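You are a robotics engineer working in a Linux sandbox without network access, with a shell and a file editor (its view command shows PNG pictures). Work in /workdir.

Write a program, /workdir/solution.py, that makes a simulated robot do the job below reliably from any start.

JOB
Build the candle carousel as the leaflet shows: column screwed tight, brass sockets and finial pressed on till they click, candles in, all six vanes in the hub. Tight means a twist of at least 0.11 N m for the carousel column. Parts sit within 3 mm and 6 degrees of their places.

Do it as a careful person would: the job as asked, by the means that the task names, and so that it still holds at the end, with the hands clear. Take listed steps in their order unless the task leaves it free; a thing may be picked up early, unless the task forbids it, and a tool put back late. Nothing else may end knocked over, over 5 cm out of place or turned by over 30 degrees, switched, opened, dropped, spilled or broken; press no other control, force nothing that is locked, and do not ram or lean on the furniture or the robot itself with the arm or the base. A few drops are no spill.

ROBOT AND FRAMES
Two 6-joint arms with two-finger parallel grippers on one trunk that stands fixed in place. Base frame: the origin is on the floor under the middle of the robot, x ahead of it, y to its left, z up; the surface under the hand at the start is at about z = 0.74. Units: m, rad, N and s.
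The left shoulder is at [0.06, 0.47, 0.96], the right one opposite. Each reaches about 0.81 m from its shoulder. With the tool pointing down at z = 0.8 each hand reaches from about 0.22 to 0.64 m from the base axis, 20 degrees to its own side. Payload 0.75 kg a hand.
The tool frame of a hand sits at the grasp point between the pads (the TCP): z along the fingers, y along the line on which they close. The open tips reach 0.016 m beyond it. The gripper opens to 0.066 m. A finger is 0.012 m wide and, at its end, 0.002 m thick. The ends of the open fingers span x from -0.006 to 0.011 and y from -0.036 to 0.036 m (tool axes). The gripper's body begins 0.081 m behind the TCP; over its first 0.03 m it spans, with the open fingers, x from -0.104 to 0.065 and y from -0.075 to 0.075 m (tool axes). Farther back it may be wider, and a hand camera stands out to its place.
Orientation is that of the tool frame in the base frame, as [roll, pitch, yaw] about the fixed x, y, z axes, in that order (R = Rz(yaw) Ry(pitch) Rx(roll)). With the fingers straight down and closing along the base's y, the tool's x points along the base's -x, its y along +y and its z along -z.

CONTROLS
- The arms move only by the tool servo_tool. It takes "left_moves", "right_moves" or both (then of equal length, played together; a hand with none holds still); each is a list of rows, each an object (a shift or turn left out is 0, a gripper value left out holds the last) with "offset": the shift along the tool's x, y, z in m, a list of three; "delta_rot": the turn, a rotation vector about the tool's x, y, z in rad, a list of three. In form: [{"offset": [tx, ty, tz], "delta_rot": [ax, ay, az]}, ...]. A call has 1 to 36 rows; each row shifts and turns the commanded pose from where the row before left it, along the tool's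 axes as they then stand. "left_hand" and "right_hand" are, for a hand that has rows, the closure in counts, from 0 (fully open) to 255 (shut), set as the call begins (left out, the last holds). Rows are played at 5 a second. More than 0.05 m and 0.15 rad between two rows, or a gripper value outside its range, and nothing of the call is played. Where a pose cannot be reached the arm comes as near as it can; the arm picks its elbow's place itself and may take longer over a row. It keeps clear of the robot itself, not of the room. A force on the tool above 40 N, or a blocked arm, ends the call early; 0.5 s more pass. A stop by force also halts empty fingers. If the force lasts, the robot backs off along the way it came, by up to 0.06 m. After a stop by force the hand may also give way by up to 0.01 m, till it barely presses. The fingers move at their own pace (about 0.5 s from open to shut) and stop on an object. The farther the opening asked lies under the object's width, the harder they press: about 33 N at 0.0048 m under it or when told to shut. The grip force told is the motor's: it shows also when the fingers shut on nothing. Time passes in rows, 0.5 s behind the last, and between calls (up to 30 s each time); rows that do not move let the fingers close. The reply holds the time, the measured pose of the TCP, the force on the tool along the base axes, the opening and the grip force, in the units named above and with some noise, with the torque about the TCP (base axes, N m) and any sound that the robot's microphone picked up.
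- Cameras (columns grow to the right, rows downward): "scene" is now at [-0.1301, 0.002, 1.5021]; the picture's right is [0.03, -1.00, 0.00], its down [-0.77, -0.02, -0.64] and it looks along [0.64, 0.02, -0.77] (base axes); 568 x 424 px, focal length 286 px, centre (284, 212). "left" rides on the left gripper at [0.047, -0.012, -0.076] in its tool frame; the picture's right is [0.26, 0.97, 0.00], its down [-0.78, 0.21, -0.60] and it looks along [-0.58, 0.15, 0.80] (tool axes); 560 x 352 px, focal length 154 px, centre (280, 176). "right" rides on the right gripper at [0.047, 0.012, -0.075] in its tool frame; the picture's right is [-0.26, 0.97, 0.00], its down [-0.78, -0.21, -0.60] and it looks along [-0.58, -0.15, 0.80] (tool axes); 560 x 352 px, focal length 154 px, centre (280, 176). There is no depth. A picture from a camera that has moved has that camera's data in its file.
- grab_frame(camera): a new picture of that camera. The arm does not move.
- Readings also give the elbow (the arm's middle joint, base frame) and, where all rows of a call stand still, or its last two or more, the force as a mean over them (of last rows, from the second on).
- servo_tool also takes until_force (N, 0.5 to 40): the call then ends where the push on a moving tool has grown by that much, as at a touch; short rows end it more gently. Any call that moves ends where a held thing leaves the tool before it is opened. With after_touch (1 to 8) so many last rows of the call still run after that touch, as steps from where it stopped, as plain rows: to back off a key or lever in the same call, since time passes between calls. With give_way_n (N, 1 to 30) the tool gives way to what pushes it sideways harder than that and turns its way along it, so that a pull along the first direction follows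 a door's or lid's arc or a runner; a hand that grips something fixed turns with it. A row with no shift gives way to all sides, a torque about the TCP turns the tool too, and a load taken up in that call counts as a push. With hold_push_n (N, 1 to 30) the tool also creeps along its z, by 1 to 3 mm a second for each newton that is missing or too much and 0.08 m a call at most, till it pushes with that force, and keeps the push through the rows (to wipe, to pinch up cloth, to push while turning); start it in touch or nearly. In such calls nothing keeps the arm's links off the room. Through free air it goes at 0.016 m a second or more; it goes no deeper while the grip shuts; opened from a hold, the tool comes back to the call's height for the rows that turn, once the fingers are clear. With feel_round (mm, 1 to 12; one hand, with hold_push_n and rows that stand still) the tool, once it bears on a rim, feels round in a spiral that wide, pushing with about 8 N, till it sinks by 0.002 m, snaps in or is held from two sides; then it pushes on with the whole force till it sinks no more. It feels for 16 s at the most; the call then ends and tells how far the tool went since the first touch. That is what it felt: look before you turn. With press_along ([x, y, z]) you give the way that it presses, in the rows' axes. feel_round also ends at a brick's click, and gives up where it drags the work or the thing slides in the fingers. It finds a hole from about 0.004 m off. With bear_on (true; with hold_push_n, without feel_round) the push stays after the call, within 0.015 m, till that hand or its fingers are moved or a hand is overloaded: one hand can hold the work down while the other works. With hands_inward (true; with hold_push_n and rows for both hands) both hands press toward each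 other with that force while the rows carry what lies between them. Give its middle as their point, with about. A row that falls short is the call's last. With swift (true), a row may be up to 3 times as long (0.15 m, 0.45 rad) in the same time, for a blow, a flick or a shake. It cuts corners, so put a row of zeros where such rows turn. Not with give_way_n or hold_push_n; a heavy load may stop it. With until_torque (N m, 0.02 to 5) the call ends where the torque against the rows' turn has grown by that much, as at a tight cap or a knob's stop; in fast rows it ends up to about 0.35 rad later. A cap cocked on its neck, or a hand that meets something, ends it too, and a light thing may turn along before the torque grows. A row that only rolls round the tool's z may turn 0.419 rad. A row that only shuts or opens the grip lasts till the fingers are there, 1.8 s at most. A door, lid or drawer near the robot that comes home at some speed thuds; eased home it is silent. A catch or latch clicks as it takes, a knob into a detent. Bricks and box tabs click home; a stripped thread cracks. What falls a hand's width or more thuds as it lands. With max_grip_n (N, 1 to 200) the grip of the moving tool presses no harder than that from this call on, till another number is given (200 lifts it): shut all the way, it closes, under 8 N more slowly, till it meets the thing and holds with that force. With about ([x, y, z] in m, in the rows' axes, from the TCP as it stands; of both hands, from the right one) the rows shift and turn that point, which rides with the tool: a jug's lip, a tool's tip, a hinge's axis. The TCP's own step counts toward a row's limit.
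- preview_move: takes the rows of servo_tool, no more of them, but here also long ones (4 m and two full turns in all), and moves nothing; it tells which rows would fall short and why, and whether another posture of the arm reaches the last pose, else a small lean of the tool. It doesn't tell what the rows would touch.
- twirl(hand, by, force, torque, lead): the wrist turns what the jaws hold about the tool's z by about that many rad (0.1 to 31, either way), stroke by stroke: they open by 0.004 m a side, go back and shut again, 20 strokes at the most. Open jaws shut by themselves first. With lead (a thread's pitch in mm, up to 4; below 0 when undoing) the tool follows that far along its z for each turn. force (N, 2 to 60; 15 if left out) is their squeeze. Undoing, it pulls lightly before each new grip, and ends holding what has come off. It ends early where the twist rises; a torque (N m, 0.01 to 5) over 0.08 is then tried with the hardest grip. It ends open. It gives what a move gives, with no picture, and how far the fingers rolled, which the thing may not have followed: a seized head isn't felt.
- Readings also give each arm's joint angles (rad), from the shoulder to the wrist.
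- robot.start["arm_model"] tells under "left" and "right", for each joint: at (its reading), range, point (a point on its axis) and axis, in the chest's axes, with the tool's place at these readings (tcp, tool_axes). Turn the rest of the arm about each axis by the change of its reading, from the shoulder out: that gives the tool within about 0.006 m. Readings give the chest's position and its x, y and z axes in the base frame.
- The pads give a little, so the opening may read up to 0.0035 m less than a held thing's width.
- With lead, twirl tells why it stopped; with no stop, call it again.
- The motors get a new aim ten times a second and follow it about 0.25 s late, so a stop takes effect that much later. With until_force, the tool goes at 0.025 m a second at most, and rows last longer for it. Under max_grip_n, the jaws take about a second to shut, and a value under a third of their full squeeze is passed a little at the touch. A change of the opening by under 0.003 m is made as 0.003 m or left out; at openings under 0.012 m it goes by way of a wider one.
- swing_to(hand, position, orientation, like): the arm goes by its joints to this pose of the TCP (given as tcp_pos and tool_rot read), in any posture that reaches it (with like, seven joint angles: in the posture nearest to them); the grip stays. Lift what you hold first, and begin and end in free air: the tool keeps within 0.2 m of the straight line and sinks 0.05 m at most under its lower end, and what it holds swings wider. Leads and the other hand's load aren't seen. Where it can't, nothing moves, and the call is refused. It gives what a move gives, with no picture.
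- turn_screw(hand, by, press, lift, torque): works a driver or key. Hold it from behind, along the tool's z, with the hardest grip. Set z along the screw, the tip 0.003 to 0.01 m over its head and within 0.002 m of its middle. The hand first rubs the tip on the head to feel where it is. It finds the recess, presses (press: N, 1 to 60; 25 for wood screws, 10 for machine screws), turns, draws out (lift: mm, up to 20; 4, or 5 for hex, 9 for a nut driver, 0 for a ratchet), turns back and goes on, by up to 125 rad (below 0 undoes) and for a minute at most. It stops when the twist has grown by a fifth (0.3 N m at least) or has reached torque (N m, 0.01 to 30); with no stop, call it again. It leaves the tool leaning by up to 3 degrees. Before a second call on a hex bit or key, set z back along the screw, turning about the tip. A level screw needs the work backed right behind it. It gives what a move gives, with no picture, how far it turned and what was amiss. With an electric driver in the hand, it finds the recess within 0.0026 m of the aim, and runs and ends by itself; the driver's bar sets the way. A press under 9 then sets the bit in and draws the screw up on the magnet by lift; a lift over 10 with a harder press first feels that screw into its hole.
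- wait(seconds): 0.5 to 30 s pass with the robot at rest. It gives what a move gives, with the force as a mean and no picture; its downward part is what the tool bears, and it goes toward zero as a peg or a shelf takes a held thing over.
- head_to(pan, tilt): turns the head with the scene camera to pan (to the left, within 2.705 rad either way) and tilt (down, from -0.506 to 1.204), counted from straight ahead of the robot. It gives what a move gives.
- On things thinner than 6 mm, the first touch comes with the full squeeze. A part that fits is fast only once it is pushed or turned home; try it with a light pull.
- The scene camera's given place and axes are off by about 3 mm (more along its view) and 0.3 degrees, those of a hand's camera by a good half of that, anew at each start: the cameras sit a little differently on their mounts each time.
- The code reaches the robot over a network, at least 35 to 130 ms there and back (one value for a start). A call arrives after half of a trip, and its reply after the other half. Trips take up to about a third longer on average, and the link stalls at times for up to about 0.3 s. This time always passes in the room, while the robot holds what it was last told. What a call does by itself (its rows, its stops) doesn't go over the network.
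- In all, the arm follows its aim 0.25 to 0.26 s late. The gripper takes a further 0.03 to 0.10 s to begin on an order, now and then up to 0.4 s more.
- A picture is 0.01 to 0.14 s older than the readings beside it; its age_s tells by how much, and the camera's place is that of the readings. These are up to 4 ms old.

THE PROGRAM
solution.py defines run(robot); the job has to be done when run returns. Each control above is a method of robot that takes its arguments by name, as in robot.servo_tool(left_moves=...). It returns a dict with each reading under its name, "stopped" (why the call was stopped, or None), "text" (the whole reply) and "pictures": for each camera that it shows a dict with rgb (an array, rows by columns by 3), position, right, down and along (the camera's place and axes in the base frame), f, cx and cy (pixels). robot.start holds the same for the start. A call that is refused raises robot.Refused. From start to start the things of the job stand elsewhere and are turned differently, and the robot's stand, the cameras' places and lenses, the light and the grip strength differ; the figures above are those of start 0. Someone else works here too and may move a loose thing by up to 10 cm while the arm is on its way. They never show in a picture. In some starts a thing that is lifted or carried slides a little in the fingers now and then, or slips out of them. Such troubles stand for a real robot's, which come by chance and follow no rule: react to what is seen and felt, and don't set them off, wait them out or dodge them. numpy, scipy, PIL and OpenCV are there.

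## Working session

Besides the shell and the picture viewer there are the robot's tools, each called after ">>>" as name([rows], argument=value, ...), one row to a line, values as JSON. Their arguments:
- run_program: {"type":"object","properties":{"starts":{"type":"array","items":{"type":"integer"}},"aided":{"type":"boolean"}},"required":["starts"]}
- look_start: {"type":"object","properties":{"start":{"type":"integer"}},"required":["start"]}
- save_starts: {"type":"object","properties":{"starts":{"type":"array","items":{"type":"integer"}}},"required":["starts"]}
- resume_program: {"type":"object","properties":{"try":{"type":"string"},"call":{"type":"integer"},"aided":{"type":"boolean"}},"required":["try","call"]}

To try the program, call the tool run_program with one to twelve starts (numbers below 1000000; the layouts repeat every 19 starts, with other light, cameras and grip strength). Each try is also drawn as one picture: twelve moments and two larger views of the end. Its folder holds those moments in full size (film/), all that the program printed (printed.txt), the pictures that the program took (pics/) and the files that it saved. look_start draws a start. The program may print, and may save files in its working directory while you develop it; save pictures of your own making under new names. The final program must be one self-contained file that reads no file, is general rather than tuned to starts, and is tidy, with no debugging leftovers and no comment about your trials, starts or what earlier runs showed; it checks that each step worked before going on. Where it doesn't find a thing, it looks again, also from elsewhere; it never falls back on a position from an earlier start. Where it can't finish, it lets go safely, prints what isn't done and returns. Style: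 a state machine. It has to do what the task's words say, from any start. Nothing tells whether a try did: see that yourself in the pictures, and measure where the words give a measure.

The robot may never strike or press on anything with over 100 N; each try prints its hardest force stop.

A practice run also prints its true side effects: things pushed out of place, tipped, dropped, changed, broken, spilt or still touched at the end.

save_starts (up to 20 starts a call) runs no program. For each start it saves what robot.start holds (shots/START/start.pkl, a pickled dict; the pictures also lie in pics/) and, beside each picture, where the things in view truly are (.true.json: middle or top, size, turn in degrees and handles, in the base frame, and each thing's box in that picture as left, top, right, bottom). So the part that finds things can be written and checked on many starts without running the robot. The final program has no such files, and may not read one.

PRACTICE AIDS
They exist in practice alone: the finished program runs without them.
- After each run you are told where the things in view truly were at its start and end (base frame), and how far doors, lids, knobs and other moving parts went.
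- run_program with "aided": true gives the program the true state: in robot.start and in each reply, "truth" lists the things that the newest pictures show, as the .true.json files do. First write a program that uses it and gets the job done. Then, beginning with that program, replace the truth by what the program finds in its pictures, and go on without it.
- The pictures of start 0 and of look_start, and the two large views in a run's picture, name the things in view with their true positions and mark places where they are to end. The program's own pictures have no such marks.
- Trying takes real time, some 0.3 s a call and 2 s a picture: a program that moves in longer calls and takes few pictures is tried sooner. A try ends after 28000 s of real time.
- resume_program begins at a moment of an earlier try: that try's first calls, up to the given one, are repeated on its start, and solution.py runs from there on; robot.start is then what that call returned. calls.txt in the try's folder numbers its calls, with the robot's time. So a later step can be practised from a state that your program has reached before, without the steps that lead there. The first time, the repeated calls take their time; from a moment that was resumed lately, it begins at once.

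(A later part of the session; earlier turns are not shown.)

```bash
cd /workdir/dev; sed -n 1,300p mb_job.py
```

```text
# ---------------------------------------------------------------- building

class Fitting:
    """How a part goes home (mm): its leading point's height in its own frame, how far above its
    seat it first meets its host and comes to rest, and from how far off it still finds its way.
    It is tried with the hand aimed `push` below it. A part that clicks has a ledge for the fingertips to press on."""

    def __init__(self, lead, touch, rest, capture, push=3, ledge=0):
        self.lead, self.touch, self.rest, self.capture = lead / 1000 * EZ, touch / 1000, rest / 1000, capture / 1000
        self.push, self.ledge, self.clicks = push / 1000, ledge / 1000, ledge > 0


FITTING = {'column': Fitting(0, 11.5, 5, 1.3), 'socket': Fitting(0, 6.2, 0, 1.3, ledge=10.3),
           'candle': Fitting(0, 14.6, 0, 1.1), 'hub': Fitting(0, 40.3, 0, 1.8, push=7),
           'vane': Fitting(-13, 13, 0, 1.1), 'finial': Fitting(0, 10.3, 0, 1.2, push=5, ledge=21)}


def likeliest(capture, vague, misses):
    """Where about its mark a hole is best tried for, given the places where it was not."""
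    step = 0.00025
    grid = (np.moveaxis(np.indices((65, 65)), 0, -1) - 32) * step
    odds = (1 + np.sum((grid @ np.linalg.inv(0.0007 ** 2 * np.eye(2) + np.outer(vague, vague))) * grid, -1) / 3) ** -2.5
    for miss in misses:
        odds *= 1 - 0.9 / (1 + (norm(grid - miss) / capture) ** 6)
    return grid.reshape(-1, 2)[ndimage.gaussian_filter(odds, 0.6 * capture / step).argmax()]


class Builder:
    """The state machine. Each state is a method that gives the next state."""

    HOVER = 0.004

    def __init__(self, robot):
        self.rng = np.random.default_rng(0)
        self.body = Body(robot, self.rng)
        self.bench, self.planner = Bench(self.body, self.rng), Planner(self.body.rig, self.body.gripper, self.rng)
        self.sited = self.tidy = self.tight = self.doubt = False
        self.model = self.part = self.slot = self.leg = self.arm = self.stand = self.last_seen = None
        self.ghost, self.cleared, self.views, self.misses = [], [], [], []
        self.moved, self.seated, self.unseen = set(), {}, np.zeros(3)
        self.searches, self.jams, self.attempts = 0, 0, collections.Counter()

    def run(self, state=None):
        state = state or self.survey
        for step in itertools.count():
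            checkpoint(self, state)  #dev
            self.attempts[state.__name__] += 1
            if self.attempts[state.__name__] > 30 or step > 1000:
                state = self.finish
            try:
                state = state()
            except (Trouble, self.body.robot.Refused, ArithmeticError, LookupError, ValueError, cv2.error) as trouble:
                print(f'{state.__name__}: {trouble}')
                log('TROUBLE', trouble, '' if isinstance(trouble, Trouble) else __import__('traceback').format_exc())  #dev
                state = None if state == self.finish else self.recover
            if state is None:
                break
        undone = [] if self.tight else ['column']
        undone += [slot.kind for slot in self.bench.parts[2:] if slot not in self.bench.built or not self.seated.get(slot)]
        print('Not done or not sure: ' + ', '.join(undone) if undone else 'The carousel is built.')

    def progress(self):
        self.attempts.clear()
        self.planner.shunned.clear()
        return self.choose

    def again(self, reason, times):
        """Whether to try once more for a reason; not after so many times in a row."""
        self.attempts[reason] += 1
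        return self.attempts[reason] % (times + 1) > 0

    # ---- deciding

    def survey(self):
        for arm in self.body.arms.values():
            arm.resync()
            arm.follow(arm.sweep(arm.goal, self.body.waiting_posture(arm)), opening=0.03)
        self.bench.survey()
        return self.choose

    def seek(self):
        """Look for missing parts: first where one was last seen, then all over the table."""
        self.searches += 1
        if self.last_seen is not None and self.searches < 3:
            self.bench.seek(self.last_seen, 0.06 + 0.06 * self.searches, 5)
        else:
            self.bench.seek(self.bench.mat.T[:3, 3], 1.0, 12)
        return self.finish if self.bench.missing() and self.searches > 5 else self.choose

    def choose_site(self):
        """Pick a place on the mat for the foot where one arm reaches all round the carousel."""
        bench = self.bench
        places = apply(bench.mat.T, box(np.linspace(-0.085, 0.075, 17), np.arange(-0.21, 0.021, 0.01), (0,)))

        def distances(thing):
            return cKDTree(apply(thing.T, thing.shape.skin)[:, :2]).query(places[:, :2])[0]

        places = places[np.min([distances(thing) for thing in bench.fixtures], 0) > 0.1]
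        loose = np.array([thing.middle for thing in bench.loose])
        crowd = sum(np.clip(((0.18 if thing.kind == 'vane' else 0.135) - distances(thing)) / 0.035, 0, 1) for thing in bench.loose)
        options = []
        for arm in self.body.arms.values():
            away = (places - arm.chain.shoulder)[:, :2]
            far = np.clip((norm((loose - arm.chain.shoulder)[:, :2]) - 0.58) / 0.08, 0, 1).sum()
            cost = (np.maximum(norm(away) - 0.49, 0) / 0.03) ** 2 + crowd + 0.7 * far + 3 * norm(places - bench.foot.T[:3, 3])
            options += zip(cost, shift(places) @ turn(2, np.arctan2(away[:, 1], away[:, 0])))
        space = Space(self.body.gripper, bench.mat, bench.fixtures)
        for _, T in sorted(options, key=lambda option: option[0]):
            if self.planner.plan(bench.foot, T, space):
                log('site', mm(apply(inv(bench.mat.T), T[:3, 3])), [round(norm((T[:3, 3] - a.chain.shoulder)[:2]), 3) for a in self.body.arms.values()])  #dev
                self.model = carousel(T)
                return self.choose
        raise Trouble('the foot is out of reach')

    def room_to_be(self):
        """The room around the part in hand, with the carousel as it will stand when its turn comes."""
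        return Space(self.body.gripper, self.bench.mat, self.bench.things(self.part) + self.ghost)

    def plan(self, favour=None, rough=False):
        here = self.bench.space(self.part)
        self.leg = self.planner.plan(self.part, self.slot.T, here, self.room_to_be() if self.ghost else None, favour)
        if rough and self.leg is None:
            self.leg = self.planner.rough_plan(self.part, here, favour)
        if self.leg:
            self.arm = self.body.arms[self.leg.hand]
        log('plan', self.part.kind, 'aside' if self.ghost else '', describe(self))  #dev
        return self.leg is not None

    def in_the_way(self, part):
        """Sets up the moving of a part if the carousel would cover it or keep the hand from it."""
        centre = self.model[0].T[:3, 3]
        rank = sum(norm(other.middle - centre) < norm(part.middle - centre) for other in self.bench.loose if other.kind == part.kind)
        self.part, self.slot = part, [slot for slot in self.model if slot.kind == part.kind][rank]
        self.ghost = self.model[:self.model.index(self.slot)]
        distance = norm((apply(part.T, part.shape.skin) - centre)[:, :2]).min()
        if distance < 0.1 or distance > 0.3 or part in self.moved:
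            return distance < 0.1
        spaces = [Space(self.body.gripper, self.bench.mat, self.bench.fixtures + ghost) for ghost in (self.ghost, [])]
        with_it = self.planner.plan(part, self.slot.T, spaces[0])
        without = with_it and with_it.cost > 3 and self.planner.plan(part, self.slot.T, spaces[1])
        return not with_it or bool(without) and with_it.cost > without.cost + 3

    def clear_site(self):
        """Set aside what is in the way, bring the foot to its site, and set aside what the foot kept the hand from."""
        for part in self.bench.loose:
            if part not in self.cleared:
                if not self.in_the_way(part):
                    self.cleared.append(part)
                elif self.plan(rough=True):
                    return self.approach
        self.part, self.slot, self.ghost, self.tidy = self.bench.foot, self.model[0], [], self.sited
        if self.tidy:
            return self.choose
        return self.approach if self.plan() else self.choose_site

    def unchecked(self):
        return [slot for slot in self.bench.parts[2:] if slot in self.bench.built and slot not in self.seated]

    def choose(self):
        """Decide what comes next in the leaflet's order."""
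        bench = self.bench
        slots = bench.free_slots()
        parts = [part for part in bench.loose if slots and part.kind == slots[0].kind]
        self.tight &= bench.parts[1] in bench.built
        self.seated = {slot: sure for slot, sure in self.seated.items() if slot in bench.built}
        if self.unchecked() and not self.doubt:
            return self.review
        if self.doubt or self.tight and not slots:
            return self.inspect
        if bench.missing() and (self.searches < 3 or not parts):
            return self.seek
        if not self.tidy:
            return self.clear_site if self.model else self.choose_site
        if not self.tight and bench.parts[1] in bench.built:
            return self.screw
        near = min((arm.chain.shoulder for arm in self.body.arms.values()), key=lambda p: norm(p - bench.foot.middle))
        slots = sorted((slot for slot in slots if slot.kind == slots[0].kind), key=lambda slot: -norm(slot.middle - near))
        parts.sort(key=lambda part: (part is not self.part) * norm(part.middle - bench.foot.middle))
        self.ghost = []
        for rough, self.slot, self.part in itertools.product((False, True), slots[:2], parts):
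            if self.plan(rough=rough):
                return self.approach
        raise Trouble(f'no way to take a {self.slot.kind}')

    # ---- taking

    def approach(self):
        """Look at the part from close by, and plan its grip anew on what is seen."""
        bench, arm, part, before = self.bench, self.arm, self.part, self.part.T @ self.leg.grip
        space = bench.space()
        marks = apply(before, Gripper.TIP + box(*[(-0.012, 0.012)] * 2, (-0.005,)))
        self.views = self.body.look_from(arm, glances(arm, space, before @ shift(0, 0, -0.03), marks, 3, self.rng), space)
        if not self.views:
            raise Trouble('no room to look at it')
        if not bench.refit(part, self.views):
            return self.lose(part.middle)
        if not self.plan(before, rough=part is not bench.foot):
            return self.choose
        move = inv(before) @ part.T @ self.leg.grip
        alike_ = self.arm is arm and norm(move[:3, 3]) < 0.025 and norm(rotvec(move)) < 0.7
        return self.grasp if alike_ or self.attempts['approach'] % 3 == 0 else self.approach

    def lose(self, place):
        """The part is not where it was thought to be."""
        self.last_seen, self.searches = place, 0
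        if self.part is self.bench.foot:
            self.bench.built[:1], self.doubt = [self.part], True
        elif self.part in self.bench.loose:
            self.bench.loose.remove(self.part)
        return self.choose

    def grasp(self):
        bench, arm, part, leg = self.bench, self.arm, self.part, self.leg
        tool = part.T @ leg.grip
        self.body.travel(arm, arm.chain.inverse(tool @ shift(0, 0, -Planner.BACK)), bench.space(), opening=leg.opening)
        arm.ease(tool @ shift(0, 0, -0.02), tool @ shift(0, 0, -0.008))
        view = arm.look()
        fit = refine(part.shape, part.T, self.views + [view], bench.around(part), reach=(2, 1.5, 1.2), spread=(0.002, 0.015))
        own = refine(part.shape, fit.T, [view], bench.around(part), reach=(1.5,), spread=(1e-4, 0.002))
        log('close', round(fit.score, 2), round(own.score, 2), change(part.T, fit.T, part.shape))  #dev
        note('close', [view], [(part.shape, fit.T)])  #dev
        if own.score < 0.3 and own.seen > 15 and self.again('unclear', 1):
            arm.glide(tool @ shift(0, 0, -Planner.BACK))
            return self.approach
        miss = arm.settle(fit.T @ leg.grip, within=(0.001, 0.001, 0.025), tries=7)
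        if norm(miss[:3]) > 0.0025 and self.again('missed', 2):
            log('MISSED', mm(miss[:3]), arm.force)  #dev
            self.back_off()
            return self.approach
        off = inv(arm.T) @ fit.T @ leg.grip
        arm.rest(6, opening=0, max_grip_n=HANDLING[part.kind].squeeze)
        log('shut', mm(miss[:3]), 'width', mm(arm.opening), mm(leg.width))  #dev
        if arm.empty or not (leg.rough or -0.004 < arm.opening - leg.width < 0.0015):
            raise Trouble(f'the fingers did not close on the {part.kind} as meant')
        arm.load = part.shape, shift(apply(off, Gripper.TIP) * [1, 0, 1]) @ turn(1, rotvec(off)[1]) @ shift(-Gripper.TIP) @ inv(leg.grip)
        arm.pace, arm.heard, self.misses, self.unseen = HANDLING[part.kind].pace, '', [], np.zeros(3)
        (bench.built if part is bench.foot else bench.loose).remove(part)
        return self.lift

    def lift(self):
        """Draw the gripped part up, by steps if it may stand in a hole. If it sticks, let go to take it anew."""
        arm, part, start, heavy = self.arm, self.part, self.arm.T, self.part is self.bench.foot
        most, stuck = 7.5 + 3 * heavy + 2 * self.jams, False
        for drawn in shift(0, 0, np.array([0.005, 0.011, 0.018] if part.kind in RACK_PLACES else [])) @ start:
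            with contextlib.suppress(Trouble):
                arm.settle(drawn, arm.load[1][:3, 3], (0.001, 0.0025, 0.02), tries=3)
            stuck = -arm.force[2] > most or arm.T[2, 3] < drawn[2, 3] - 0.006
            if stuck:
                break
        else:
            arm.glide(shift(0, 0, HANDLING[part.kind].rise) @ start, 0.008, rest=2)
        log('lift', mm(arm.T[:3, 3] - start[:3, 3]), arm.force)  #dev
        if not arm.empty and (stuck or -arm.force[2] > most):
            log('JAM')  #dev
            self.jams += 1
            arm.glide(start, 0.008, rest=2)
            self.let_go()
            self.leave()
            return self.approach
        self.check_grip(arm.look())
        return self.mount if self.leg.final and not heavy else self.set_down

    def check_grip(self, view, least=0.0):
        """Follow any sliding of the held part between the fingers, beyond a least distance. Gives its turn."""
        arm, shape, held = self.arm, self.arm.load[0], shift(-self.unseen) @ self.arm.load[1]
        if arm.empty:
            raise Trouble(f'the {self.part.kind} has left the fingers')
        lens = copy.copy(view)
        lens.T, lens.hiders = arm.seat, []
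        fit = find_held(shape, held, lens, -arm.T[2, :3])
        log('held', round(fit.score, 2), round(fit.seen), change(held, fit.T, shape), 'w', mm(arm.opening), truth(Thing(self.part.kind, arm.T @ fit.T)))  #dev
        note('held', [lens], [(shape, fit.T), (shape, held)])  #dev
        if fit.score < 0.35 or norm(apply(fit.T, shape.corners) - apply(held, shape.corners)).max() < least:
            return 0.0
        arm.load = shape, shift(self.unseen) @ fit.T
        return norm(rotvec(fit.T @ inv(held)))

    def check_depth(self, point, too_high):
        """A point of the held part has touched down too high by reckoning. The camera is least sure
        of how far off the part is, so it is taken to lie farther along the line of sight."""
        arm, (shape, held) = self.arm, self.arm.load
        ray = unit((point - arm.seat[:3, 3]) * [1, 0, 1])
        rise = arm.T[2, :3] @ ray
        slide = -too_high * rise / (rise ** 2 + 0.15) * ray
        self.unseen, arm.load = self.unseen + slide, (shape, shift(slide) @ held)
        log('depth', mm(too_high), mm(self.unseen))  #dev

    # ---- putting

    def let_go(self):
        arm = self.arm
        arm.nudge(np.zeros(6), rest=1)
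        T = arm.T @ arm.load[1]
        arm.rest(4, opening=self.leg.opening, max_grip_n=200)
        arm.load = None
        return T

    def back_off(self):
        self.arm.glide(self.arm.T @ shift(0, 0, -Planner.BACK), 0.01)
```

```bash
cd /workdir/dev; sed -n 300,600p mb_job.py
```

```text
        self.arm.glide(self.arm.T @ shift(0, 0, -Planner.BACK), 0.01)

    def leave(self):
        (self.bench.built if self.part is self.bench.foot else self.bench.loose).insert(0, self.part)
        self.back_off()

    def set_down(self):
        """Put the held part on the mat: where it was planned, else wherever there is room."""
        bench, arm, part, leg = self.bench, self.arm, self.part, self.leg
        space = bench.space()
        target = None if leg.target is None else self.planner.target(part.kind, arm, leg, space, leg.target[None])
        if target is None and part is not bench.foot:
            target = self.planner.spot(part, self.slot.T, arm, leg, self.room_to_be())
        if target is None:
            target = part.T
        self.body.travel(arm, arm.chain.inverse(shift(0, 0, HANDLING[part.kind].rise) @ target @ inv(arm.load[1])), space, rest=2)
        self.check_grip(arm.look())
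        tool = target @ inv(arm.load[1])
        arm.ease(shift(0, 0, 0.011) @ tool, shift(0, 0, 0.004) @ tool)
        arm.settle(shift(0, 0, 0.003) @ tool, within=(0.004, 0.002, 0.025), tries=4)
        end = arm.sink(Gripper.TIP, apply(tool, Gripper.TIP)[2] - 0.0005)
        log('down', mm(end - apply(tool, Gripper.TIP)))  #dev
        part.place = shift(*(self.let_go()[:2, 3] - target[:2, 3]), 0) @ target
        self.moved.add(part)
        self.leave()
        if part is bench.foot:
            self.sited = leg.target is not None
            return self.progress()
        return self.progress() if self.ghost and not leg.rough else self.choose

    def aim(self, space):
        """The pose in which the held part is to be mounted: in its slot, else in another free one. None if there is none."""
        bench, order = self.bench, self.slot.shape.order or 48
        for self.slot in [self.slot] + [slot for slot in bench.parts if slot.kind == self.slot.kind]:
            if self.slot in bench.built or self.slot.host not in bench.built:
                continue
            goal = self.planner.target(self.slot.kind, self.arm, self.leg, space, self.slot.T @ turn(2, 2 * np.pi * np.arange(order) / order))
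            if goal is not None:
                return goal
        return None

    def mount(self):
        """Find the held part's place by sight, then feel for it."""
        bench, arm, fitting = self.bench, self.arm, FITTING[self.slot.kind]
        space, rise = bench.space(), shift(0, 0, HANDLING[self.slot.kind].rise)
        goal = self.aim(space)
        if goal is None or self.attempts['mount'] % 4 == 0:
            self.planner.shun(self.leg, self.leg.target)
            self.leg.target, self.leg.final = None, False
            return self.set_down
        marks = apply(goal, fitting.lead + fitting.touch * EZ + ring(0.009, 0, 6))
        views = self.body.look_from(arm, glances(arm, space, rise @ goal @ inv(arm.load[1]), marks, 3, self.rng), space)
        if not views:
            raise Trouble('no room to look at its place')
        self.check_grip(views[-1])
        if not bench.refit_built(self.slot.host, views) or bench.shows(self.slot, views):
            bench.refind_carousel()
            return self.mount
        if norm(apply(goal, self.slot.shape.middle) - self.slot.middle) > 0.012:
            return self.mount
        goal = alike(self.slot.T, goal, self.slot.shape.order)
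        self.body.travel(arm, arm.chain.inverse(rise @ goal @ inv(arm.load[1])), bench.space())
        if self.feel_for(goal):
            return self.release
        arm.glide(shift(0, 0, rise[2, 3] - fitting.touch - self.HOVER) @ arm.T, 0.01)
        return self.mount

    def feel_for(self, goal):
        """Lower the held part at one likely spot after another till it goes in; false if it has not."""
        arm, slot, fitting = self.arm, self.slot, FITTING[self.slot.kind]
        vague = np.cross(arm.T[:3, 1], EZ)[:2] * (0.0005 + 0.012 * norm(apply(arm.load[1], fitting.lead) - Gripper.TIP))
        arm.ease(shift(0, 0, fitting.touch + 0.008) @ goal @ inv(arm.load[1]))
        for _ in range(3 if fitting.clicks else 5):
            point, mark = apply(arm.load[1], fitting.lead), apply(goal, fitting.lead) + fitting.touch * EZ
            misses = [apply(tool, point)[:2] for tried, tool in self.misses if tried is slot]
            aim, way = np.r_[likeliest(fitting.capture, vague, misses), fitting.touch], arm.rates(point)[:3, 1]
            arm.settle(shift(aim + self.HOVER * way / way[2]) @ goal @ inv(arm.load[1]), point)
            reached = arm.sink(point, mark[2] - 0.0045, self.HOVER + 0.0025, fitting.push) - mark
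            log('peck', mm(aim[:2]), mm(reached), 'tool', mm(reached * [1, 1, 0] @ arm.T[:3, :3]))  #dev
            if (self.press_home if slot.kind == 'socket' else self.slide_home)(shift(*reached[:2], 0) @ goal):
                return True
            self.misses.append((slot, shift(-mark) @ arm.T))
            arm.lift(apply(arm.load[1], fitting.lead), mark[2] + max(reached[2], 0) + self.HOVER)
            arm.anchor()
            view = arm.look()
            if self.check_grip(view, 0.0012) > 0.07:
                break
            point = apply(arm.load[1], fitting.lead)
            too_high = apply(self.misses[-1][1], point)[2]
            if slot.kind in ('column', 'candle', 'vane') and abs(too_high) < 0.004:
                self.check_depth(point, too_high)
            if slot.kind == 'vane':
                self.bench.follow_spin(slot.host, view)
                goal = slot.T
        return False

    def slide_home(self, goal):
        """Take a part that has been lowered on to its seat; false if it has not found its way."""
        arm, fitting = self.arm, FITTING[self.slot.kind]
        tool, point, seat = goal @ inv(arm.load[1]), apply(arm.load[1], fitting.lead), apply(goal, fitting.lead)[2]
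        height = apply(arm.T, point)[2] - seat
        if height > fitting.touch - 0.003:
            return False
        while height > fitting.rest + 0.007:
            level = max(height - 0.008, fitting.rest + 0.004)
            arm.settle(shift(0, 0, level) @ tool, point, (0.001, 0.002, 0.03), tries=2)
            height = apply(arm.T, point)[2] - seat
            log('slide', mm(level), mm(apply(arm.T, point) - apply(tool, point)), arm.force)  #dev
            if height > level + 0.005:
                break
        height = arm.sink(point, seat + fitting.rest - 0.001)[2] - seat
        log('sunk', mm(height), arm.force)  #dev
        return fitting.clicks or height < fitting.touch - 0.005

    def press_home(self, goal):
        """Let the fingertips slide down on to a socket's flange, and press; false if it stays on top of its pin."""
        arm, (shape, held), ledge = self.arm, self.arm.load, FITTING['socket'].ledge * EZ
        arm.rest(2, max_grip_n=6)
        arm.press(apply(goal @ inv(held), Gripper.TIP) * [1, 1, 0] + apply(goal, ledge) * EZ, 30)
        if arm.heard or apply(arm.T, Gripper.TIP)[2] < apply(goal, ledge)[2] + 0.0025:
            return True
        arm.rest(4, max_grip_n=200)
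        arm.load = shape, shift((Gripper.TIP - apply(held, ledge)) * EZ) @ held
        return False

    def release(self):
        slot, foot = self.slot, self.bench.foot
        self.bench.built.append(slot)
        T = self.let_go()
        if slot.kind == 'hub':
            slot.place = alike(slot.place, inv(slot.host.T) @ T, 0)
        if self.arm.heard and FITTING[slot.kind].clicks:
            self.seated[slot], foot.place = True, shift(*(T[:2, 3] - slot.T[:2, 3]), 0) @ foot.T
        self.back_off()
        self.stand = self.arm.T
        return self.check

    def review(self):
        """Get ready to check a part that has been found on the carousel."""
        slot = self.slot = self.unchecked()[0]
        self.seated[slot], leg = False, self.planner.plan(slot, slot.T, self.bench.space(slot))
        if not (leg and leg.final):
            return self.choose
        self.leg, self.arm, self.stand = leg, self.body.arms[leg.hand], leg.target @ leg.grip @ shift(0, 0, -Planner.BACK)
        self.arm.heard = ''
        return self.check

    def check(self):
        """See that the part stays in its place with the fingers off."""
        bench, arm, slot, fitting = self.bench, self.arm, self.slot, FITTING[self.slot.kind]
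        space = bench.space()
        views = self.body.look_from(arm, glances(arm, space, self.stand, apply(slot.T, slot.shape.probes[0][::6]), 2, self.rng), space)
        views = views or [arm.look()]
        if slot.kind not in ('column', 'finial'):
            bench.refit_built(slot if slot.kind == 'hub' else slot.host, views)
        expected = shift(0, 0, fitting.rest) @ slot.T
        fit = max((refine(slot.shape, shift(0, 0, height) @ expected, views, bench.around(slot), reach=(4, 3, 2, 1.5, 1.2), spread=(0.003, 0.06))
                   for height in np.arange(0, fitting.touch - fitting.rest, 0.004)), key=lambda fit: fit.score - 5 * fit.T[2, 3])
        log('check', slot.kind, round(fit.score, 2), round(fit.seen), change(expected, fit.T, slot.shape), arm.heard, truth(slot))  #dev
        note('check', views, [(slot.shape, fit.T)])  #dev
        self.part, off = Thing(slot.kind, fit.T), fit.T[:3, 3] - expected[:3, 3]
        there = fit.score > 0.3 and norm(off[:2]) < 0.004
        pressed = not fitting.clicks or self.attempts['reseat'] > 1
        if self.seated.get(slot) or fitting.clicks and arm.heard or there and pressed and off[2] < 0.0022:
            self.seated[slot] = True
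            return self.progress()
        if not there:
            bench.refind_carousel()
            if slot not in bench.built:
                return self.lose(slot.middle)
        if self.again('unseated', 3 if fitting.clicks else 2):
            return self.reseat if there else self.check
        if there and not fitting.clicks:
            bench.built.remove(slot)
            bench.loose.append(self.part)
            return self.choose
        self.seated[slot] = False
        return self.progress()

    def reseat(self):
        """Press home a part that sits high or askew in its place."""
        arm, slot, leg, fitting = self.arm, self.slot, self.leg, FITTING[self.slot.kind]
        order, lean = slot.shape.order or 48, unit(self.part.T[:3, 2] * [1, 1, 0])
        poses = shift(self.part.T[:3, 3] - slot.T[:3, 3]) @ slot.T @ turn(2, 2 * np.pi * np.arange(order) / order)
        T = self.planner.target(slot.kind, arm, leg, self.bench.space(slot), poses, -0.3 * abs((poses @ leg.grip)[:, :3, 1] @ lean))
        if T is None:
            raise Trouble(f'no room to press the {slot.kind}')
        tool, opening = T @ leg.grip, leg.opening
        if slot.kind == 'finial':
            tool, opening = shift(0, 0, T[2, 3] + fitting.ledge + 0.003 - apply(tool, Gripper.TIP)[2]) @ tool, 0.009
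        self.body.travel(arm, arm.chain.inverse(tool @ shift(0, 0, -Planner.BACK)), self.bench.space(), opening=opening)
        arm.ease(tool @ shift(0, 0, -0.02), tool @ shift(0, 0, -0.008))
        arm.settle(tool, within=(0.0006, 0.001, 0.02))
        if slot.kind != 'finial':
            arm.rest(8, opening=0, max_grip_n=6)
        log('reseat', mm(arm.opening), abs(tool[:3, 1] @ lean), truth(slot))  #dev
        arm.press(apply(tool, Gripper.TIP), 30 if fitting.clicks else 7)
        arm.rest(4, opening=leg.opening, max_grip_n=200)
        self.back_off()
        return self.check

    # ---- screwing

    def screw(self):
        """Turn the column down from above, stroke by stroke, till the twist has risen and stays up."""
        bench, column = self.bench, self.bench.parts[1]
        arm = self.arm = min(self.body.arms.values(), key=lambda arm: norm(arm.chain.shoulder - column.middle))
        space, side = bench.space(), arm.chain.side

        def grip(height, roll):
            q = arm.chain.inverse(column.T @ hand_pose(height * EZ))
            return arm.chain.forward(np.r_[q[:5], side * roll])

        above = grip(0.215, -2.6)
        views = self.body.look_from(arm, glances(arm, space, above, apply(column.T, ring(0.012, 0.12, 6)), 3, self.rng), space)
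        fit = refine(column.shape, shift(0, 0, 0.003) @ column.T, views, bench.around(column), reach=(6, 4, 3, 2, 1.5, 1.2),
                     spread=(0.004, 0.004, 0.004, 0.02, 0.02, 0.1))
        log('column', round(fit.score, 2), change(column.T, fit.T, column.shape))  #dev
        note('column', views, [(column.shape, fit.T)])  #dev
        if fit.score < 0.35:
            bench.refind_carousel()
            return self.screw
        bench.foot.place = shift(*(fit.T[:2, 3] - column.T[:2, 3]), 0) @ bench.foot.T
        self.body.travel(arm, arm.chain.inverse(above), space, opening=0.046)
        height, twists = 0.11 + fit.T[2, 3] - column.T[2, 3], [0.03]
        arm.ease(grip(height + 0.05, -2.6), grip(height + 0.025, -2.6), grip(height + 0.003, -2.6))
        for stroke in range(9):
            arm.settle(grip(height, -2.6), np.zeros(3), (0.0007, 0.002, 0.02))
            arm.rest(6, opening=0, max_grip_n=24 if stroke < 6 else 200)
            if not 0.018 < arm.opening < 0.029:
                raise Trouble('the fingers did not close on the column')
            roll, high = -2.6, 0
            while roll < 2.79 and high < 3:
                roll = min(2.8, roll + (0.25 if high else 0.6 if stroke > 2 else 1.35))
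                height = arm.T[2, 3] - column.T[2, 3]
                arm.roll(grip(height, roll), 6)
                twist = (arm.reply[arm.hand + '_wrist_torque'][2] + arm.rest()[arm.hand + '_wrist_torque'][2]) / 2
                rise = twist - min(np.median(twists), 0.05)
                high = 3 if rise > 0.22 else high + 1 if rise > 0.13 else 0
                twists.append(twist)
            log('stroke', stroke, mm(height), mm(arm.opening), mm(arm.T[:2, 3] - column.T[:2, 3]), np.round(twists[-9:], 2))  #dev
            arm.nudge(np.zeros(6), rest=1)
            arm.rest(3, opening=0.044)
            self.tight = high == 3
            if self.tight:
                break
            height = max(0.11, height)
            arm.follow(arm.sweep(arm.goal, arm.chain.inverse(grip(height + 0.002, -2.6))))
            arm.resync()
        arm.glide(shift(0, 0, 0.1) @ arm.T, 0.015)
        bench.refind_carousel()
        return self.progress() if self.tight else self.choose

    # ---- ending

    def inspect(self):
        """See that everything is still on the carousel."""
        self.doubt, count = False, len(self.bench.built)
        self.bench.refind_carousel()
        if len(self.bench.built) < count:
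            self.last_seen, self.searches = self.bench.foot.middle, 0
        return self.finish if self.tight and not self.bench.free_slots() + self.unchecked() else self.choose

    def recover(self):
        """After a mishap: get clear, and carry on with the part if it is still held."""
        arm, self.doubt = self.body.busy, self.sited
        if arm is None or self.model is None and not self.bench.loose:
            return self.choose if self.bench.loose else self.survey
        arm.resync()
        if arm.load:
            arm.rest(5, opening=0)
            final = self.leg.final and self.part is not self.bench.foot
            arrived = final and norm(apply(arm.T, arm.load[1][:3, 3]) - self.slot.T[:3, 3]) < FITTING[self.slot.kind].touch + 0.008
            if arrived and (arm.heard or arm.empty):
                return self.release
            if not arm.empty:
                with contextlib.suppress(Trouble):
                    arm.glide(shift(0, 0, 0.6 * HANDLING[self.part.kind].rise) @ arm.T, 0.01)
                arm.rest(2, max_grip_n=HANDLING[self.part.kind].squeeze)
                return self.mount if final else self.set_down
        elif self.leg and self.part in self.bench.things():
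            self.planner.shun(self.leg, self.part.T)
        dropped, arm.load = arm.load, None
        arm.rest(3, opening=min(max(arm.opening, self.leg.width if dropped else 0) + 0.012, Gripper.WIDEST), max_grip_n=200)
        with contextlib.suppress(Trouble):
            arm.glide(arm.T @ shift(0, 0, -0.03), 0.01)
        return self.lose(apply(arm.T, Gripper.TIP)) if dropped else self.choose

    def finish(self):
        """Put down what is still held, and take the hand out of the way."""
        if self.arm and self.arm.load:
            self.leg.target = None
            self.set_down()
        self.body.park(self.bench.space())


def run(robot):
    Builder(robot).run()
```

```bash
cd /workdir/dev; cat m9_plan.py
```

```text
# ---------------------------------------------------------------- planning

class Handling:
    """How one kind of part is held, lifted and set down. Lengths are given in mm, angles in degrees.

    holds: (pose between the pads in the part's frame, width, cost for mounting)
    rests: (direction that points down, cost) for setting it down between two grips
    steepest, dread: the most that the hand may lean for mounting, and the cost of that lean
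    """

    def __init__(self, holds, depth, steepest, rise, rests=(), squeeze=200, room=14, pace=1.0, dread=1.0):
        self.holds, self.depth, self.steepest, self.dread, self.rests = holds, depth / 1000, steepest, dread, rests
        self.rise, self.squeeze, self.room, self.pace = rise / 1000, squeeze, room / 1000, pace


def at(x, z, roll=0, yaw=0):
    return turn(2, np.radians(yaw)) @ shift(x / 1000, 0, z / 1000) @ turn(0, np.radians(roll))


def tipped(degrees):
    return np.array([np.sin(np.radians(degrees)), 0, -np.cos(np.radians(degrees))])


HANDLING = {
    'foot': Handling([(at(0, 25, yaw=yaw), 8, 0) for yaw in range(0, 90, 15)], 4, 50, 24, pace=0.25),
    'column': Handling([(at(0, 45), 22, 0), (at(0, 70), 22, 0.4), (at(0, 124), 18, 1.5)], 7, 90, 30,
                       [(tipped(91.2), 0.5), (-EZ, 1.5)]),
    'socket': Handling([(at(0, 20), 19.7, 0), (at(0, 2.5), 18, np.inf)], 4, 10, 25,
                       [(-EZ, 0), (tipped(57.2), 0.5), (tipped(109.4), 0.5)]),
    'candle': Handling([(at(0, 34), 13, 0), (at(0, 50), 13, 0.3)], 5, 30, 30, [(-EZ, 0.5), (tipped(90), 1)],
                       squeeze=15, dread=16),
    'hub': Handling([(at(0, 12, yaw=90), 47.7, 0)], 4, 40, 55, [(-EZ, 0), (EX, 2)], room=18),
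    'vane': Handling([(at(14, 5.5), 9.8, 0), (at(25, 5.5), 9.8, 0.7), (at(25, 5.75, roll=90), 11.5, 4), (at(0, -8, yaw=90), 8, np.inf)],
                     4, 45, 45, [((0.17, 0.47, -0.87), 0), ((0.12, 0.74, -0.66), 1), ((-0.11, 0.99, -0.07), 2), ((-0.13, 0.96, 0.26), 3)]),
    'finial': Handling([(at(0, 9.5), 15.2, 0)], 4, 10, 40, [(-EZ, 0), (tipped(90), 1)]),
}


class Grips:
    """The tool poses for holding one kind of part, by class and by spin about the part's axis.
    The class stays the same while the part is held; the spin is free, as the part looks the same."""

    def __init__(self, gripper, kind):
        shape, handling = SHAPES[kind], HANDLING[kind]
        pitches = range(0, 181, 15) if shape.order != 1 else range(-170, 181, 10)
        pads, rows = shift(handling.depth * EZ - Gripper.TIP), []
        for (hold, width, cost), pitch, side in itertools.product(handling.holds, pitches, (0, 1)):
            G = hold @ hand_pose(np.zeros(3), 0, np.radians(pitch), np.pi * side) @ pads
            local = apply(inv(G), shape.skin)
            local[:, 1] = abs(local[:, 1])
            if gripper.body(local).min() > 0.005 and gripper.finger_gap(local, width / 1000 + 0.003).min() > 0:
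                steepness, in_sight = abs(pitch) / handling.steepest, apply(inv(G), -0.03 * EZ)[0] < 0.05
                mounting = cost + 0.1 * side + handling.dread * steepness ** 2
                rows.append((G, width / 1000, mounting if steepness <= 1 and in_sight else np.inf))
        poses, self.widths, self.mounting = map(np.array, zip(*rows))
        spins = shape.order or 24
        self.poses = turn(2, 2 * np.pi * np.arange(spins) / spins) @ poses[:, None]
        self.openings = np.minimum(self.widths + handling.room, Gripper.WIDEST)
        self.outlines = np.array([np.vstack([finger[:4] for finger in gripper.fingers(opening)] + [gripper.bulk])
                                  for opening in self.openings])


def turned_like(poses, T, angle=0.224):
    return T is not None and np.sum(poses[..., :3, :3] * T[:3, :3], (-1, -2)) > 1 + 2 * np.cos(angle)


class Leg:
    """One carry: a hand takes a part with a grip and brings it to a pose, which may be its goal.
    With a rough grip the part may turn as the fingers close, so it is carried the way it lay."""

    def __init__(self, hand, grip, width, opening, cost, target=None, final=False):
        self.hand, self.grip, self.width, self.opening, self.cost = hand, grip, width, opening, cost
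        self.target, self.final, self.rough = target, final, target is None


class Planner:
    """Finds the cheapest chain of carries that brings a part to a goal, setting it down on the way if need be."""

    BACK, EXTRA_LEG, MOST_RESTS = 0.04, 2.5, 3

    def __init__(self, rig, gripper, rng):
        self.chains, self.gripper, self.rng = [rig.chain[hand] for hand in HANDS], gripper, rng
        self.grips, self.shunned, self.draw = {kind: Grips(gripper, kind) for kind in HANDLING}, [], 0

    def shun(self, leg, T):
        """Keep further plans away from a grip that has not served with the part at a pose."""
        self.shunned.append((HANDS.index(leg.hand), T @ leg.grip))
        self.draw += 1

    def effort(self, kind, k, tools):
        """How awkward some grips are for a hand."""
        dislike = sum(2.5 * turned_like(tools, T, 0.5) * (norm(tools[:, :3, 3] - T[:3, 3]) < 0.02) for hand, T in self.shunned if hand == k)
        return strain(self.chains[k], self.chains[k].inverse(self.stops(kind, tools))).mean(0) + dislike

    def stops(self, kind, tools):
        """The poses that must be in reach with these: themselves, backed off, and lifted."""
        return np.array([tools, tools @ shift(0, 0, -self.BACK), shift(0, 0, HANDLING[kind].rise) @ tools])

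    def reach_costs(self, kind, poses, mat):
        """How awkward each grip is for each hand, with the part at each pose."""
        grips = self.grips[kind]
        costs = np.full((len(poses), 2) + grips.poses.shape[:2], np.inf, np.float32)
        p, c, s = np.nonzero(np.einsum('pi,csi->pcs', poses[:, 2, :3], grips.poses[..., :3, 2]) < 0.1)
        tools = poses[p] @ grips.poses[c, s]
        margins = np.where(grips.outlines[0, :, 2] > 0, -0.0005, 0.005)
        clear = np.all(heights(mat, apply(tools, grips.outlines[c])) > margins, 1)
        p, c, s, tools = p[clear], c[clear], s[clear], tools[clear]
        slant = 0.6 * (np.arccos(-tools[:, 2, 2].clip(-1, 1)) / 0.8) ** 2 + 2 * tools[:, 2, 1] ** 2
        for k in range(2):
            costs[p, k, c, s] = self.effort(kind, k, tools) + slant
        return costs

    def crowding(self, kind, space, chain, tool, width, opening):
        """The cost of the little room that the hand has on its way to and from a grip, and of anything that overhangs it."""
        gap, rise = np.inf, HANDLING[kind].rise
        for size, tools in ((opening, tool @ shift(0, 0, np.linspace(0, -self.BACK, 4))),
                            (width, shift(0, 0, np.linspace(0, rise, 3)) @ tool)):
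            for gap in itertools.accumulate(space.gaps(chain, chain.inverse(tools), size), min, initial=gap):
                if gap < 0.0009:
                    return np.inf
        beyond = chain.inverse(np.array([tool @ shift(0, 0, -self.BACK - 0.025), shift(0, 0, rise + 0.02) @ tool]))
        return 0.002 / gap - 0.07 + (min(space.gaps(chain, beyond, opening)) < 0.003)

    def resting_places(self, kind, space, rests=None, most=700):
        """Poses on the mat with room around them, and their costs. The same ones are drawn as long as they serve."""
        shape, n, rng = SHAPES[kind], 12 * most, np.random.default_rng(self.draw)
        downs, costs = map(np.array, zip(*(rests or HANDLING[kind].rests)))
        choice = rng.integers(len(downs), size=n)
        poses = turn(2, rng.uniform(-np.pi, np.pi, n)) @ laid(unit(downs))[choice]
        spots = rng.uniform(-1, 1, (n, 2)) * MAT_HALF - apply(poses, shape.middle)[:, :2]
        poses = shift(*spots.T, -(poses[:, 2, :3] @ shape.corners.T).min(1)) @ poses
        outline = apply(poses, shape.skin[::len(shape.skin) // 25])[..., :2]
        gaps = cKDTree(apply(inv(space.mat), space.points)[:, :2]).query(outline, distance_upper_bound=0.08)[0].min(1)
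        keep = np.flatnonzero((gaps > 0.018) & np.all(abs(outline) < MAT_HALF, (1, 2)))[:most]
        return space.mat @ poses[keep], costs[choice[keep]] + 0.02 / gaps[keep]

    def plan(self, thing, goal, here, there=None, favour=None):
        """The first carry toward a goal, or None. Given the room as it is going to be (`there`),
        the part is only set aside, to where it can be taken from then."""
        kind, T = thing.kind, thing.T
        if not thing.shape.order:
            T = T @ turn(2, np.arctan2(T[2, 1], T[2, 0]))
        poses, extra = np.array([T, goal]), np.zeros(0)
        costs = self.reach_costs(kind, poses, here.mat)
        costs[0] -= turned_like(T @ self.grips[kind].poses, favour)
        checked = set()
        steps, cost = (None, np.inf) if there else self.cheapest(kind, poses, costs, extra, checked, here, here)
        if cost > self.EXTRA_LEG + 1.5 and HANDLING[kind].rests and np.isfinite(costs[0]).any():
            places, extra = self.resting_places(kind, there or here)
            poses = np.vstack([poses, places])
            costs = np.vstack([costs] + [self.reach_costs(kind, places[k:k + 10], here.mat) for k in range(0, len(places), 10)])
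            steps, cost = self.cheapest(kind, poses, costs, extra + self.EXTRA_LEG, checked, here, there or here)
        if steps is None:
            self.draw += 1
            return None
        grips, ((_, k, c, s), (p, _, _, spin)) = self.grips[kind], steps[:2]
        self.steps = steps, poses, costs  #dev
        grip = inv(thing.T) @ T @ grips.poses[c, s]
        return Leg(HANDS[k], grip, grips.widths[c], grips.openings[c], cost, poses[p] @ grips.poses[c, spin] @ inv(grip), p == 1)

    def cheapest(self, kind, poses, costs, extra, checked, here, there):
        """Steps (pose, hand, class, spin) from pose 0 to pose 1. Room is checked only for steps that look best."""
        grips, best, found = self.grips[kind], costs.min(-1), (None, np.inf)
        for attempt in range(3000):
            holding, lying = [best[1] + grips.mounting], [np.full(len(extra), np.inf)]
            for _ in range(self.MOST_RESTS):
                lying.append((best[2:] + holding[-1]).min((1, 2)) + extra)
                via = (best[2:] + lying[-1][:, None, None]).min(0, initial=np.inf)
                holding.append(np.minimum(holding[0], via))
            if there is not here:
                holding[-1] = via
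            cost = np.min(best[0] + holding[-1])
            if cost + 0.01 * attempt >= found[1]:
                break
            steps, p = [], 0
            for level in range(self.MOST_RESTS, -1, -1):
                k, c = np.unravel_index(np.argmin(best[p] + holding[level]), best[p].shape)
                direct = grips.mounting[c] if steps or there is here else np.inf
                after = int(np.argmin(best[:, k, c] + np.r_[np.inf, direct, lying[level]]))
                steps += [(n, k, c, costs[n, k, c].argmin()) for n in (p, after)]
                p = after
                if p == 1:
                    break
            for p, k, c, s in sorted(set(steps) - checked):
                if np.isfinite(cost):
                    checked.add((p, k, c, s))
                    more = self.crowding(kind, there if p else here, self.chains[k], poses[p] @ grips.poses[c, s],
                                         grips.widths[c], grips.openings[c])
                    costs[p, k, c, s] += more
                    cost, best[p, k, c] = cost + more, costs[p, k, c].min()
            if cost < found[1]:
                found = steps, cost
        return found

    def rough_plan(self, thing, space, favour=None):
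        """A carry for a part that lies where no proper grip reaches it, or None."""
        rng, n, best = self.rng, 12000, None
        holds, widths, _ = map(np.array, zip(*HANDLING[thing.kind].holds))
        surface = apply(thing.T, thing.shape.skin)
        for hand in (0, 1) * 20:
            if best and hand == 0:
                break
            chain, choice, depths = self.chains[hand], rng.integers(len(holds), size=n), rng.uniform(0.001, 0.005, n)
            azimuths = np.arctan2(*(thing.middle - chain.shoulder)[1::-1]) + rng.normal(0, 0.8, n)
            tools = hand_pose((thing.T @ holds[choice])[:, :3, 3], azimuths, rng.uniform(0, 1, n), rng.uniform(-np.pi, np.pi, n))
            if favour is not None:
                tools[:1000, :3, :3] = Rotation.from_rotvec(rng.normal(0, 0.04, (1000, 3))).as_matrix() @ favour[:3, :3]
            tools = tools @ shift(np.c_[rng.normal(0, 0.0015, (n, 2)), depths] - Gripper.TIP)
            openings = np.minimum(widths[choice] / 1000 + rng.uniform(0.006, 0.022, n), Gripper.WIDEST)
            skews = tools[:, :3, 1] @ thing.T[:3, 0 if thing.shape.order == 1 else 2]
            costs = self.effort(thing.kind, hand, tools) + 8 * skews ** 2 + 0.005 / depths - 2 * turned_like(tools, favour)
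            for side in (-0.5, 0.5):
                costs[heights(space.mat, apply(tools @ shift(0, side * openings, 0), Gripper.TIP)) < 0] = np.inf
            for k in np.argsort(costs)[:2500]:
                if costs[k] < (best.cost if best else np.inf):
                    local = apply(shift(0, 0, np.arange(3) * 0.005) @ inv(tools[k]), surface)
                    gap, width = self.gripper.finger_gap(local, openings[k]).min(), widths[choice[k]] / 1000
                    if gap > 0.0015:
                        cost = costs[k] + 0.003 / gap + self.crowding(thing.kind, space, chain, tools[k], width, openings[k])
                        if cost < (best.cost if best else np.inf):
                            best = Leg(HANDS[hand], inv(thing.T) @ tools[k], width, openings[k], cost)
        return best

    @staticmethod
    def hold(arm, leg):
        return inv(arm.load[1]) if arm.load else leg.grip

    def target(self, kind, arm, leg, space, targets, costs=0.0):
        """The best of some poses for the part as the hand now holds it, or None."""
        tools = targets @ self.hold(arm, leg)
        costs = costs + strain(arm.chain, arm.chain.inverse(self.stops(kind, tools)), 0.015).mean(0) + 2 * tools[:, 2, 2] + 2
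        best, least = None, np.inf
        for k in np.argsort(costs)[:400]:
            if costs[k] < least:
                cost = costs[k] + self.crowding(kind, space, arm.chain, shift(0, 0, 0.002) @ tools[k], leg.width, leg.opening)
                best, least = (targets[k], cost) if cost < least else (best, least)
        return best

    def spot(self, thing, goal, arm, leg, space):
        """A pose on the open mat for a held part turned the way it lay, if possible with a way on to its goal; or None."""
        places, costs = self.resting_places(thing.kind, space, [(-thing.T[2, :3], 0)], 3000)
        tips = apply(places @ self.hold(arm, leg), np.vstack(self.gripper.fingers(leg.opening)))
        places = shift(0, 0, np.maximum(space.mat[2, 3] - tips[..., 2].min(1), 0)) @ places
        costs = 2 * costs + 15 * np.maximum(norm((places[:, :3, 3] - arm.chain.shoulder)[:, :2]) - 0.46, 0)
        for _ in range(8):
            T = self.target(thing.kind, arm, leg, space, places, costs)
            if T is None or self.plan(Thing(thing.kind, T), goal, space):
                break
            costs += turned_like(places, T, 0.7) * (1 + 3 * (norm(places[:, :3, 3] - T[:3, 3]) < 0.08))
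        return T
```

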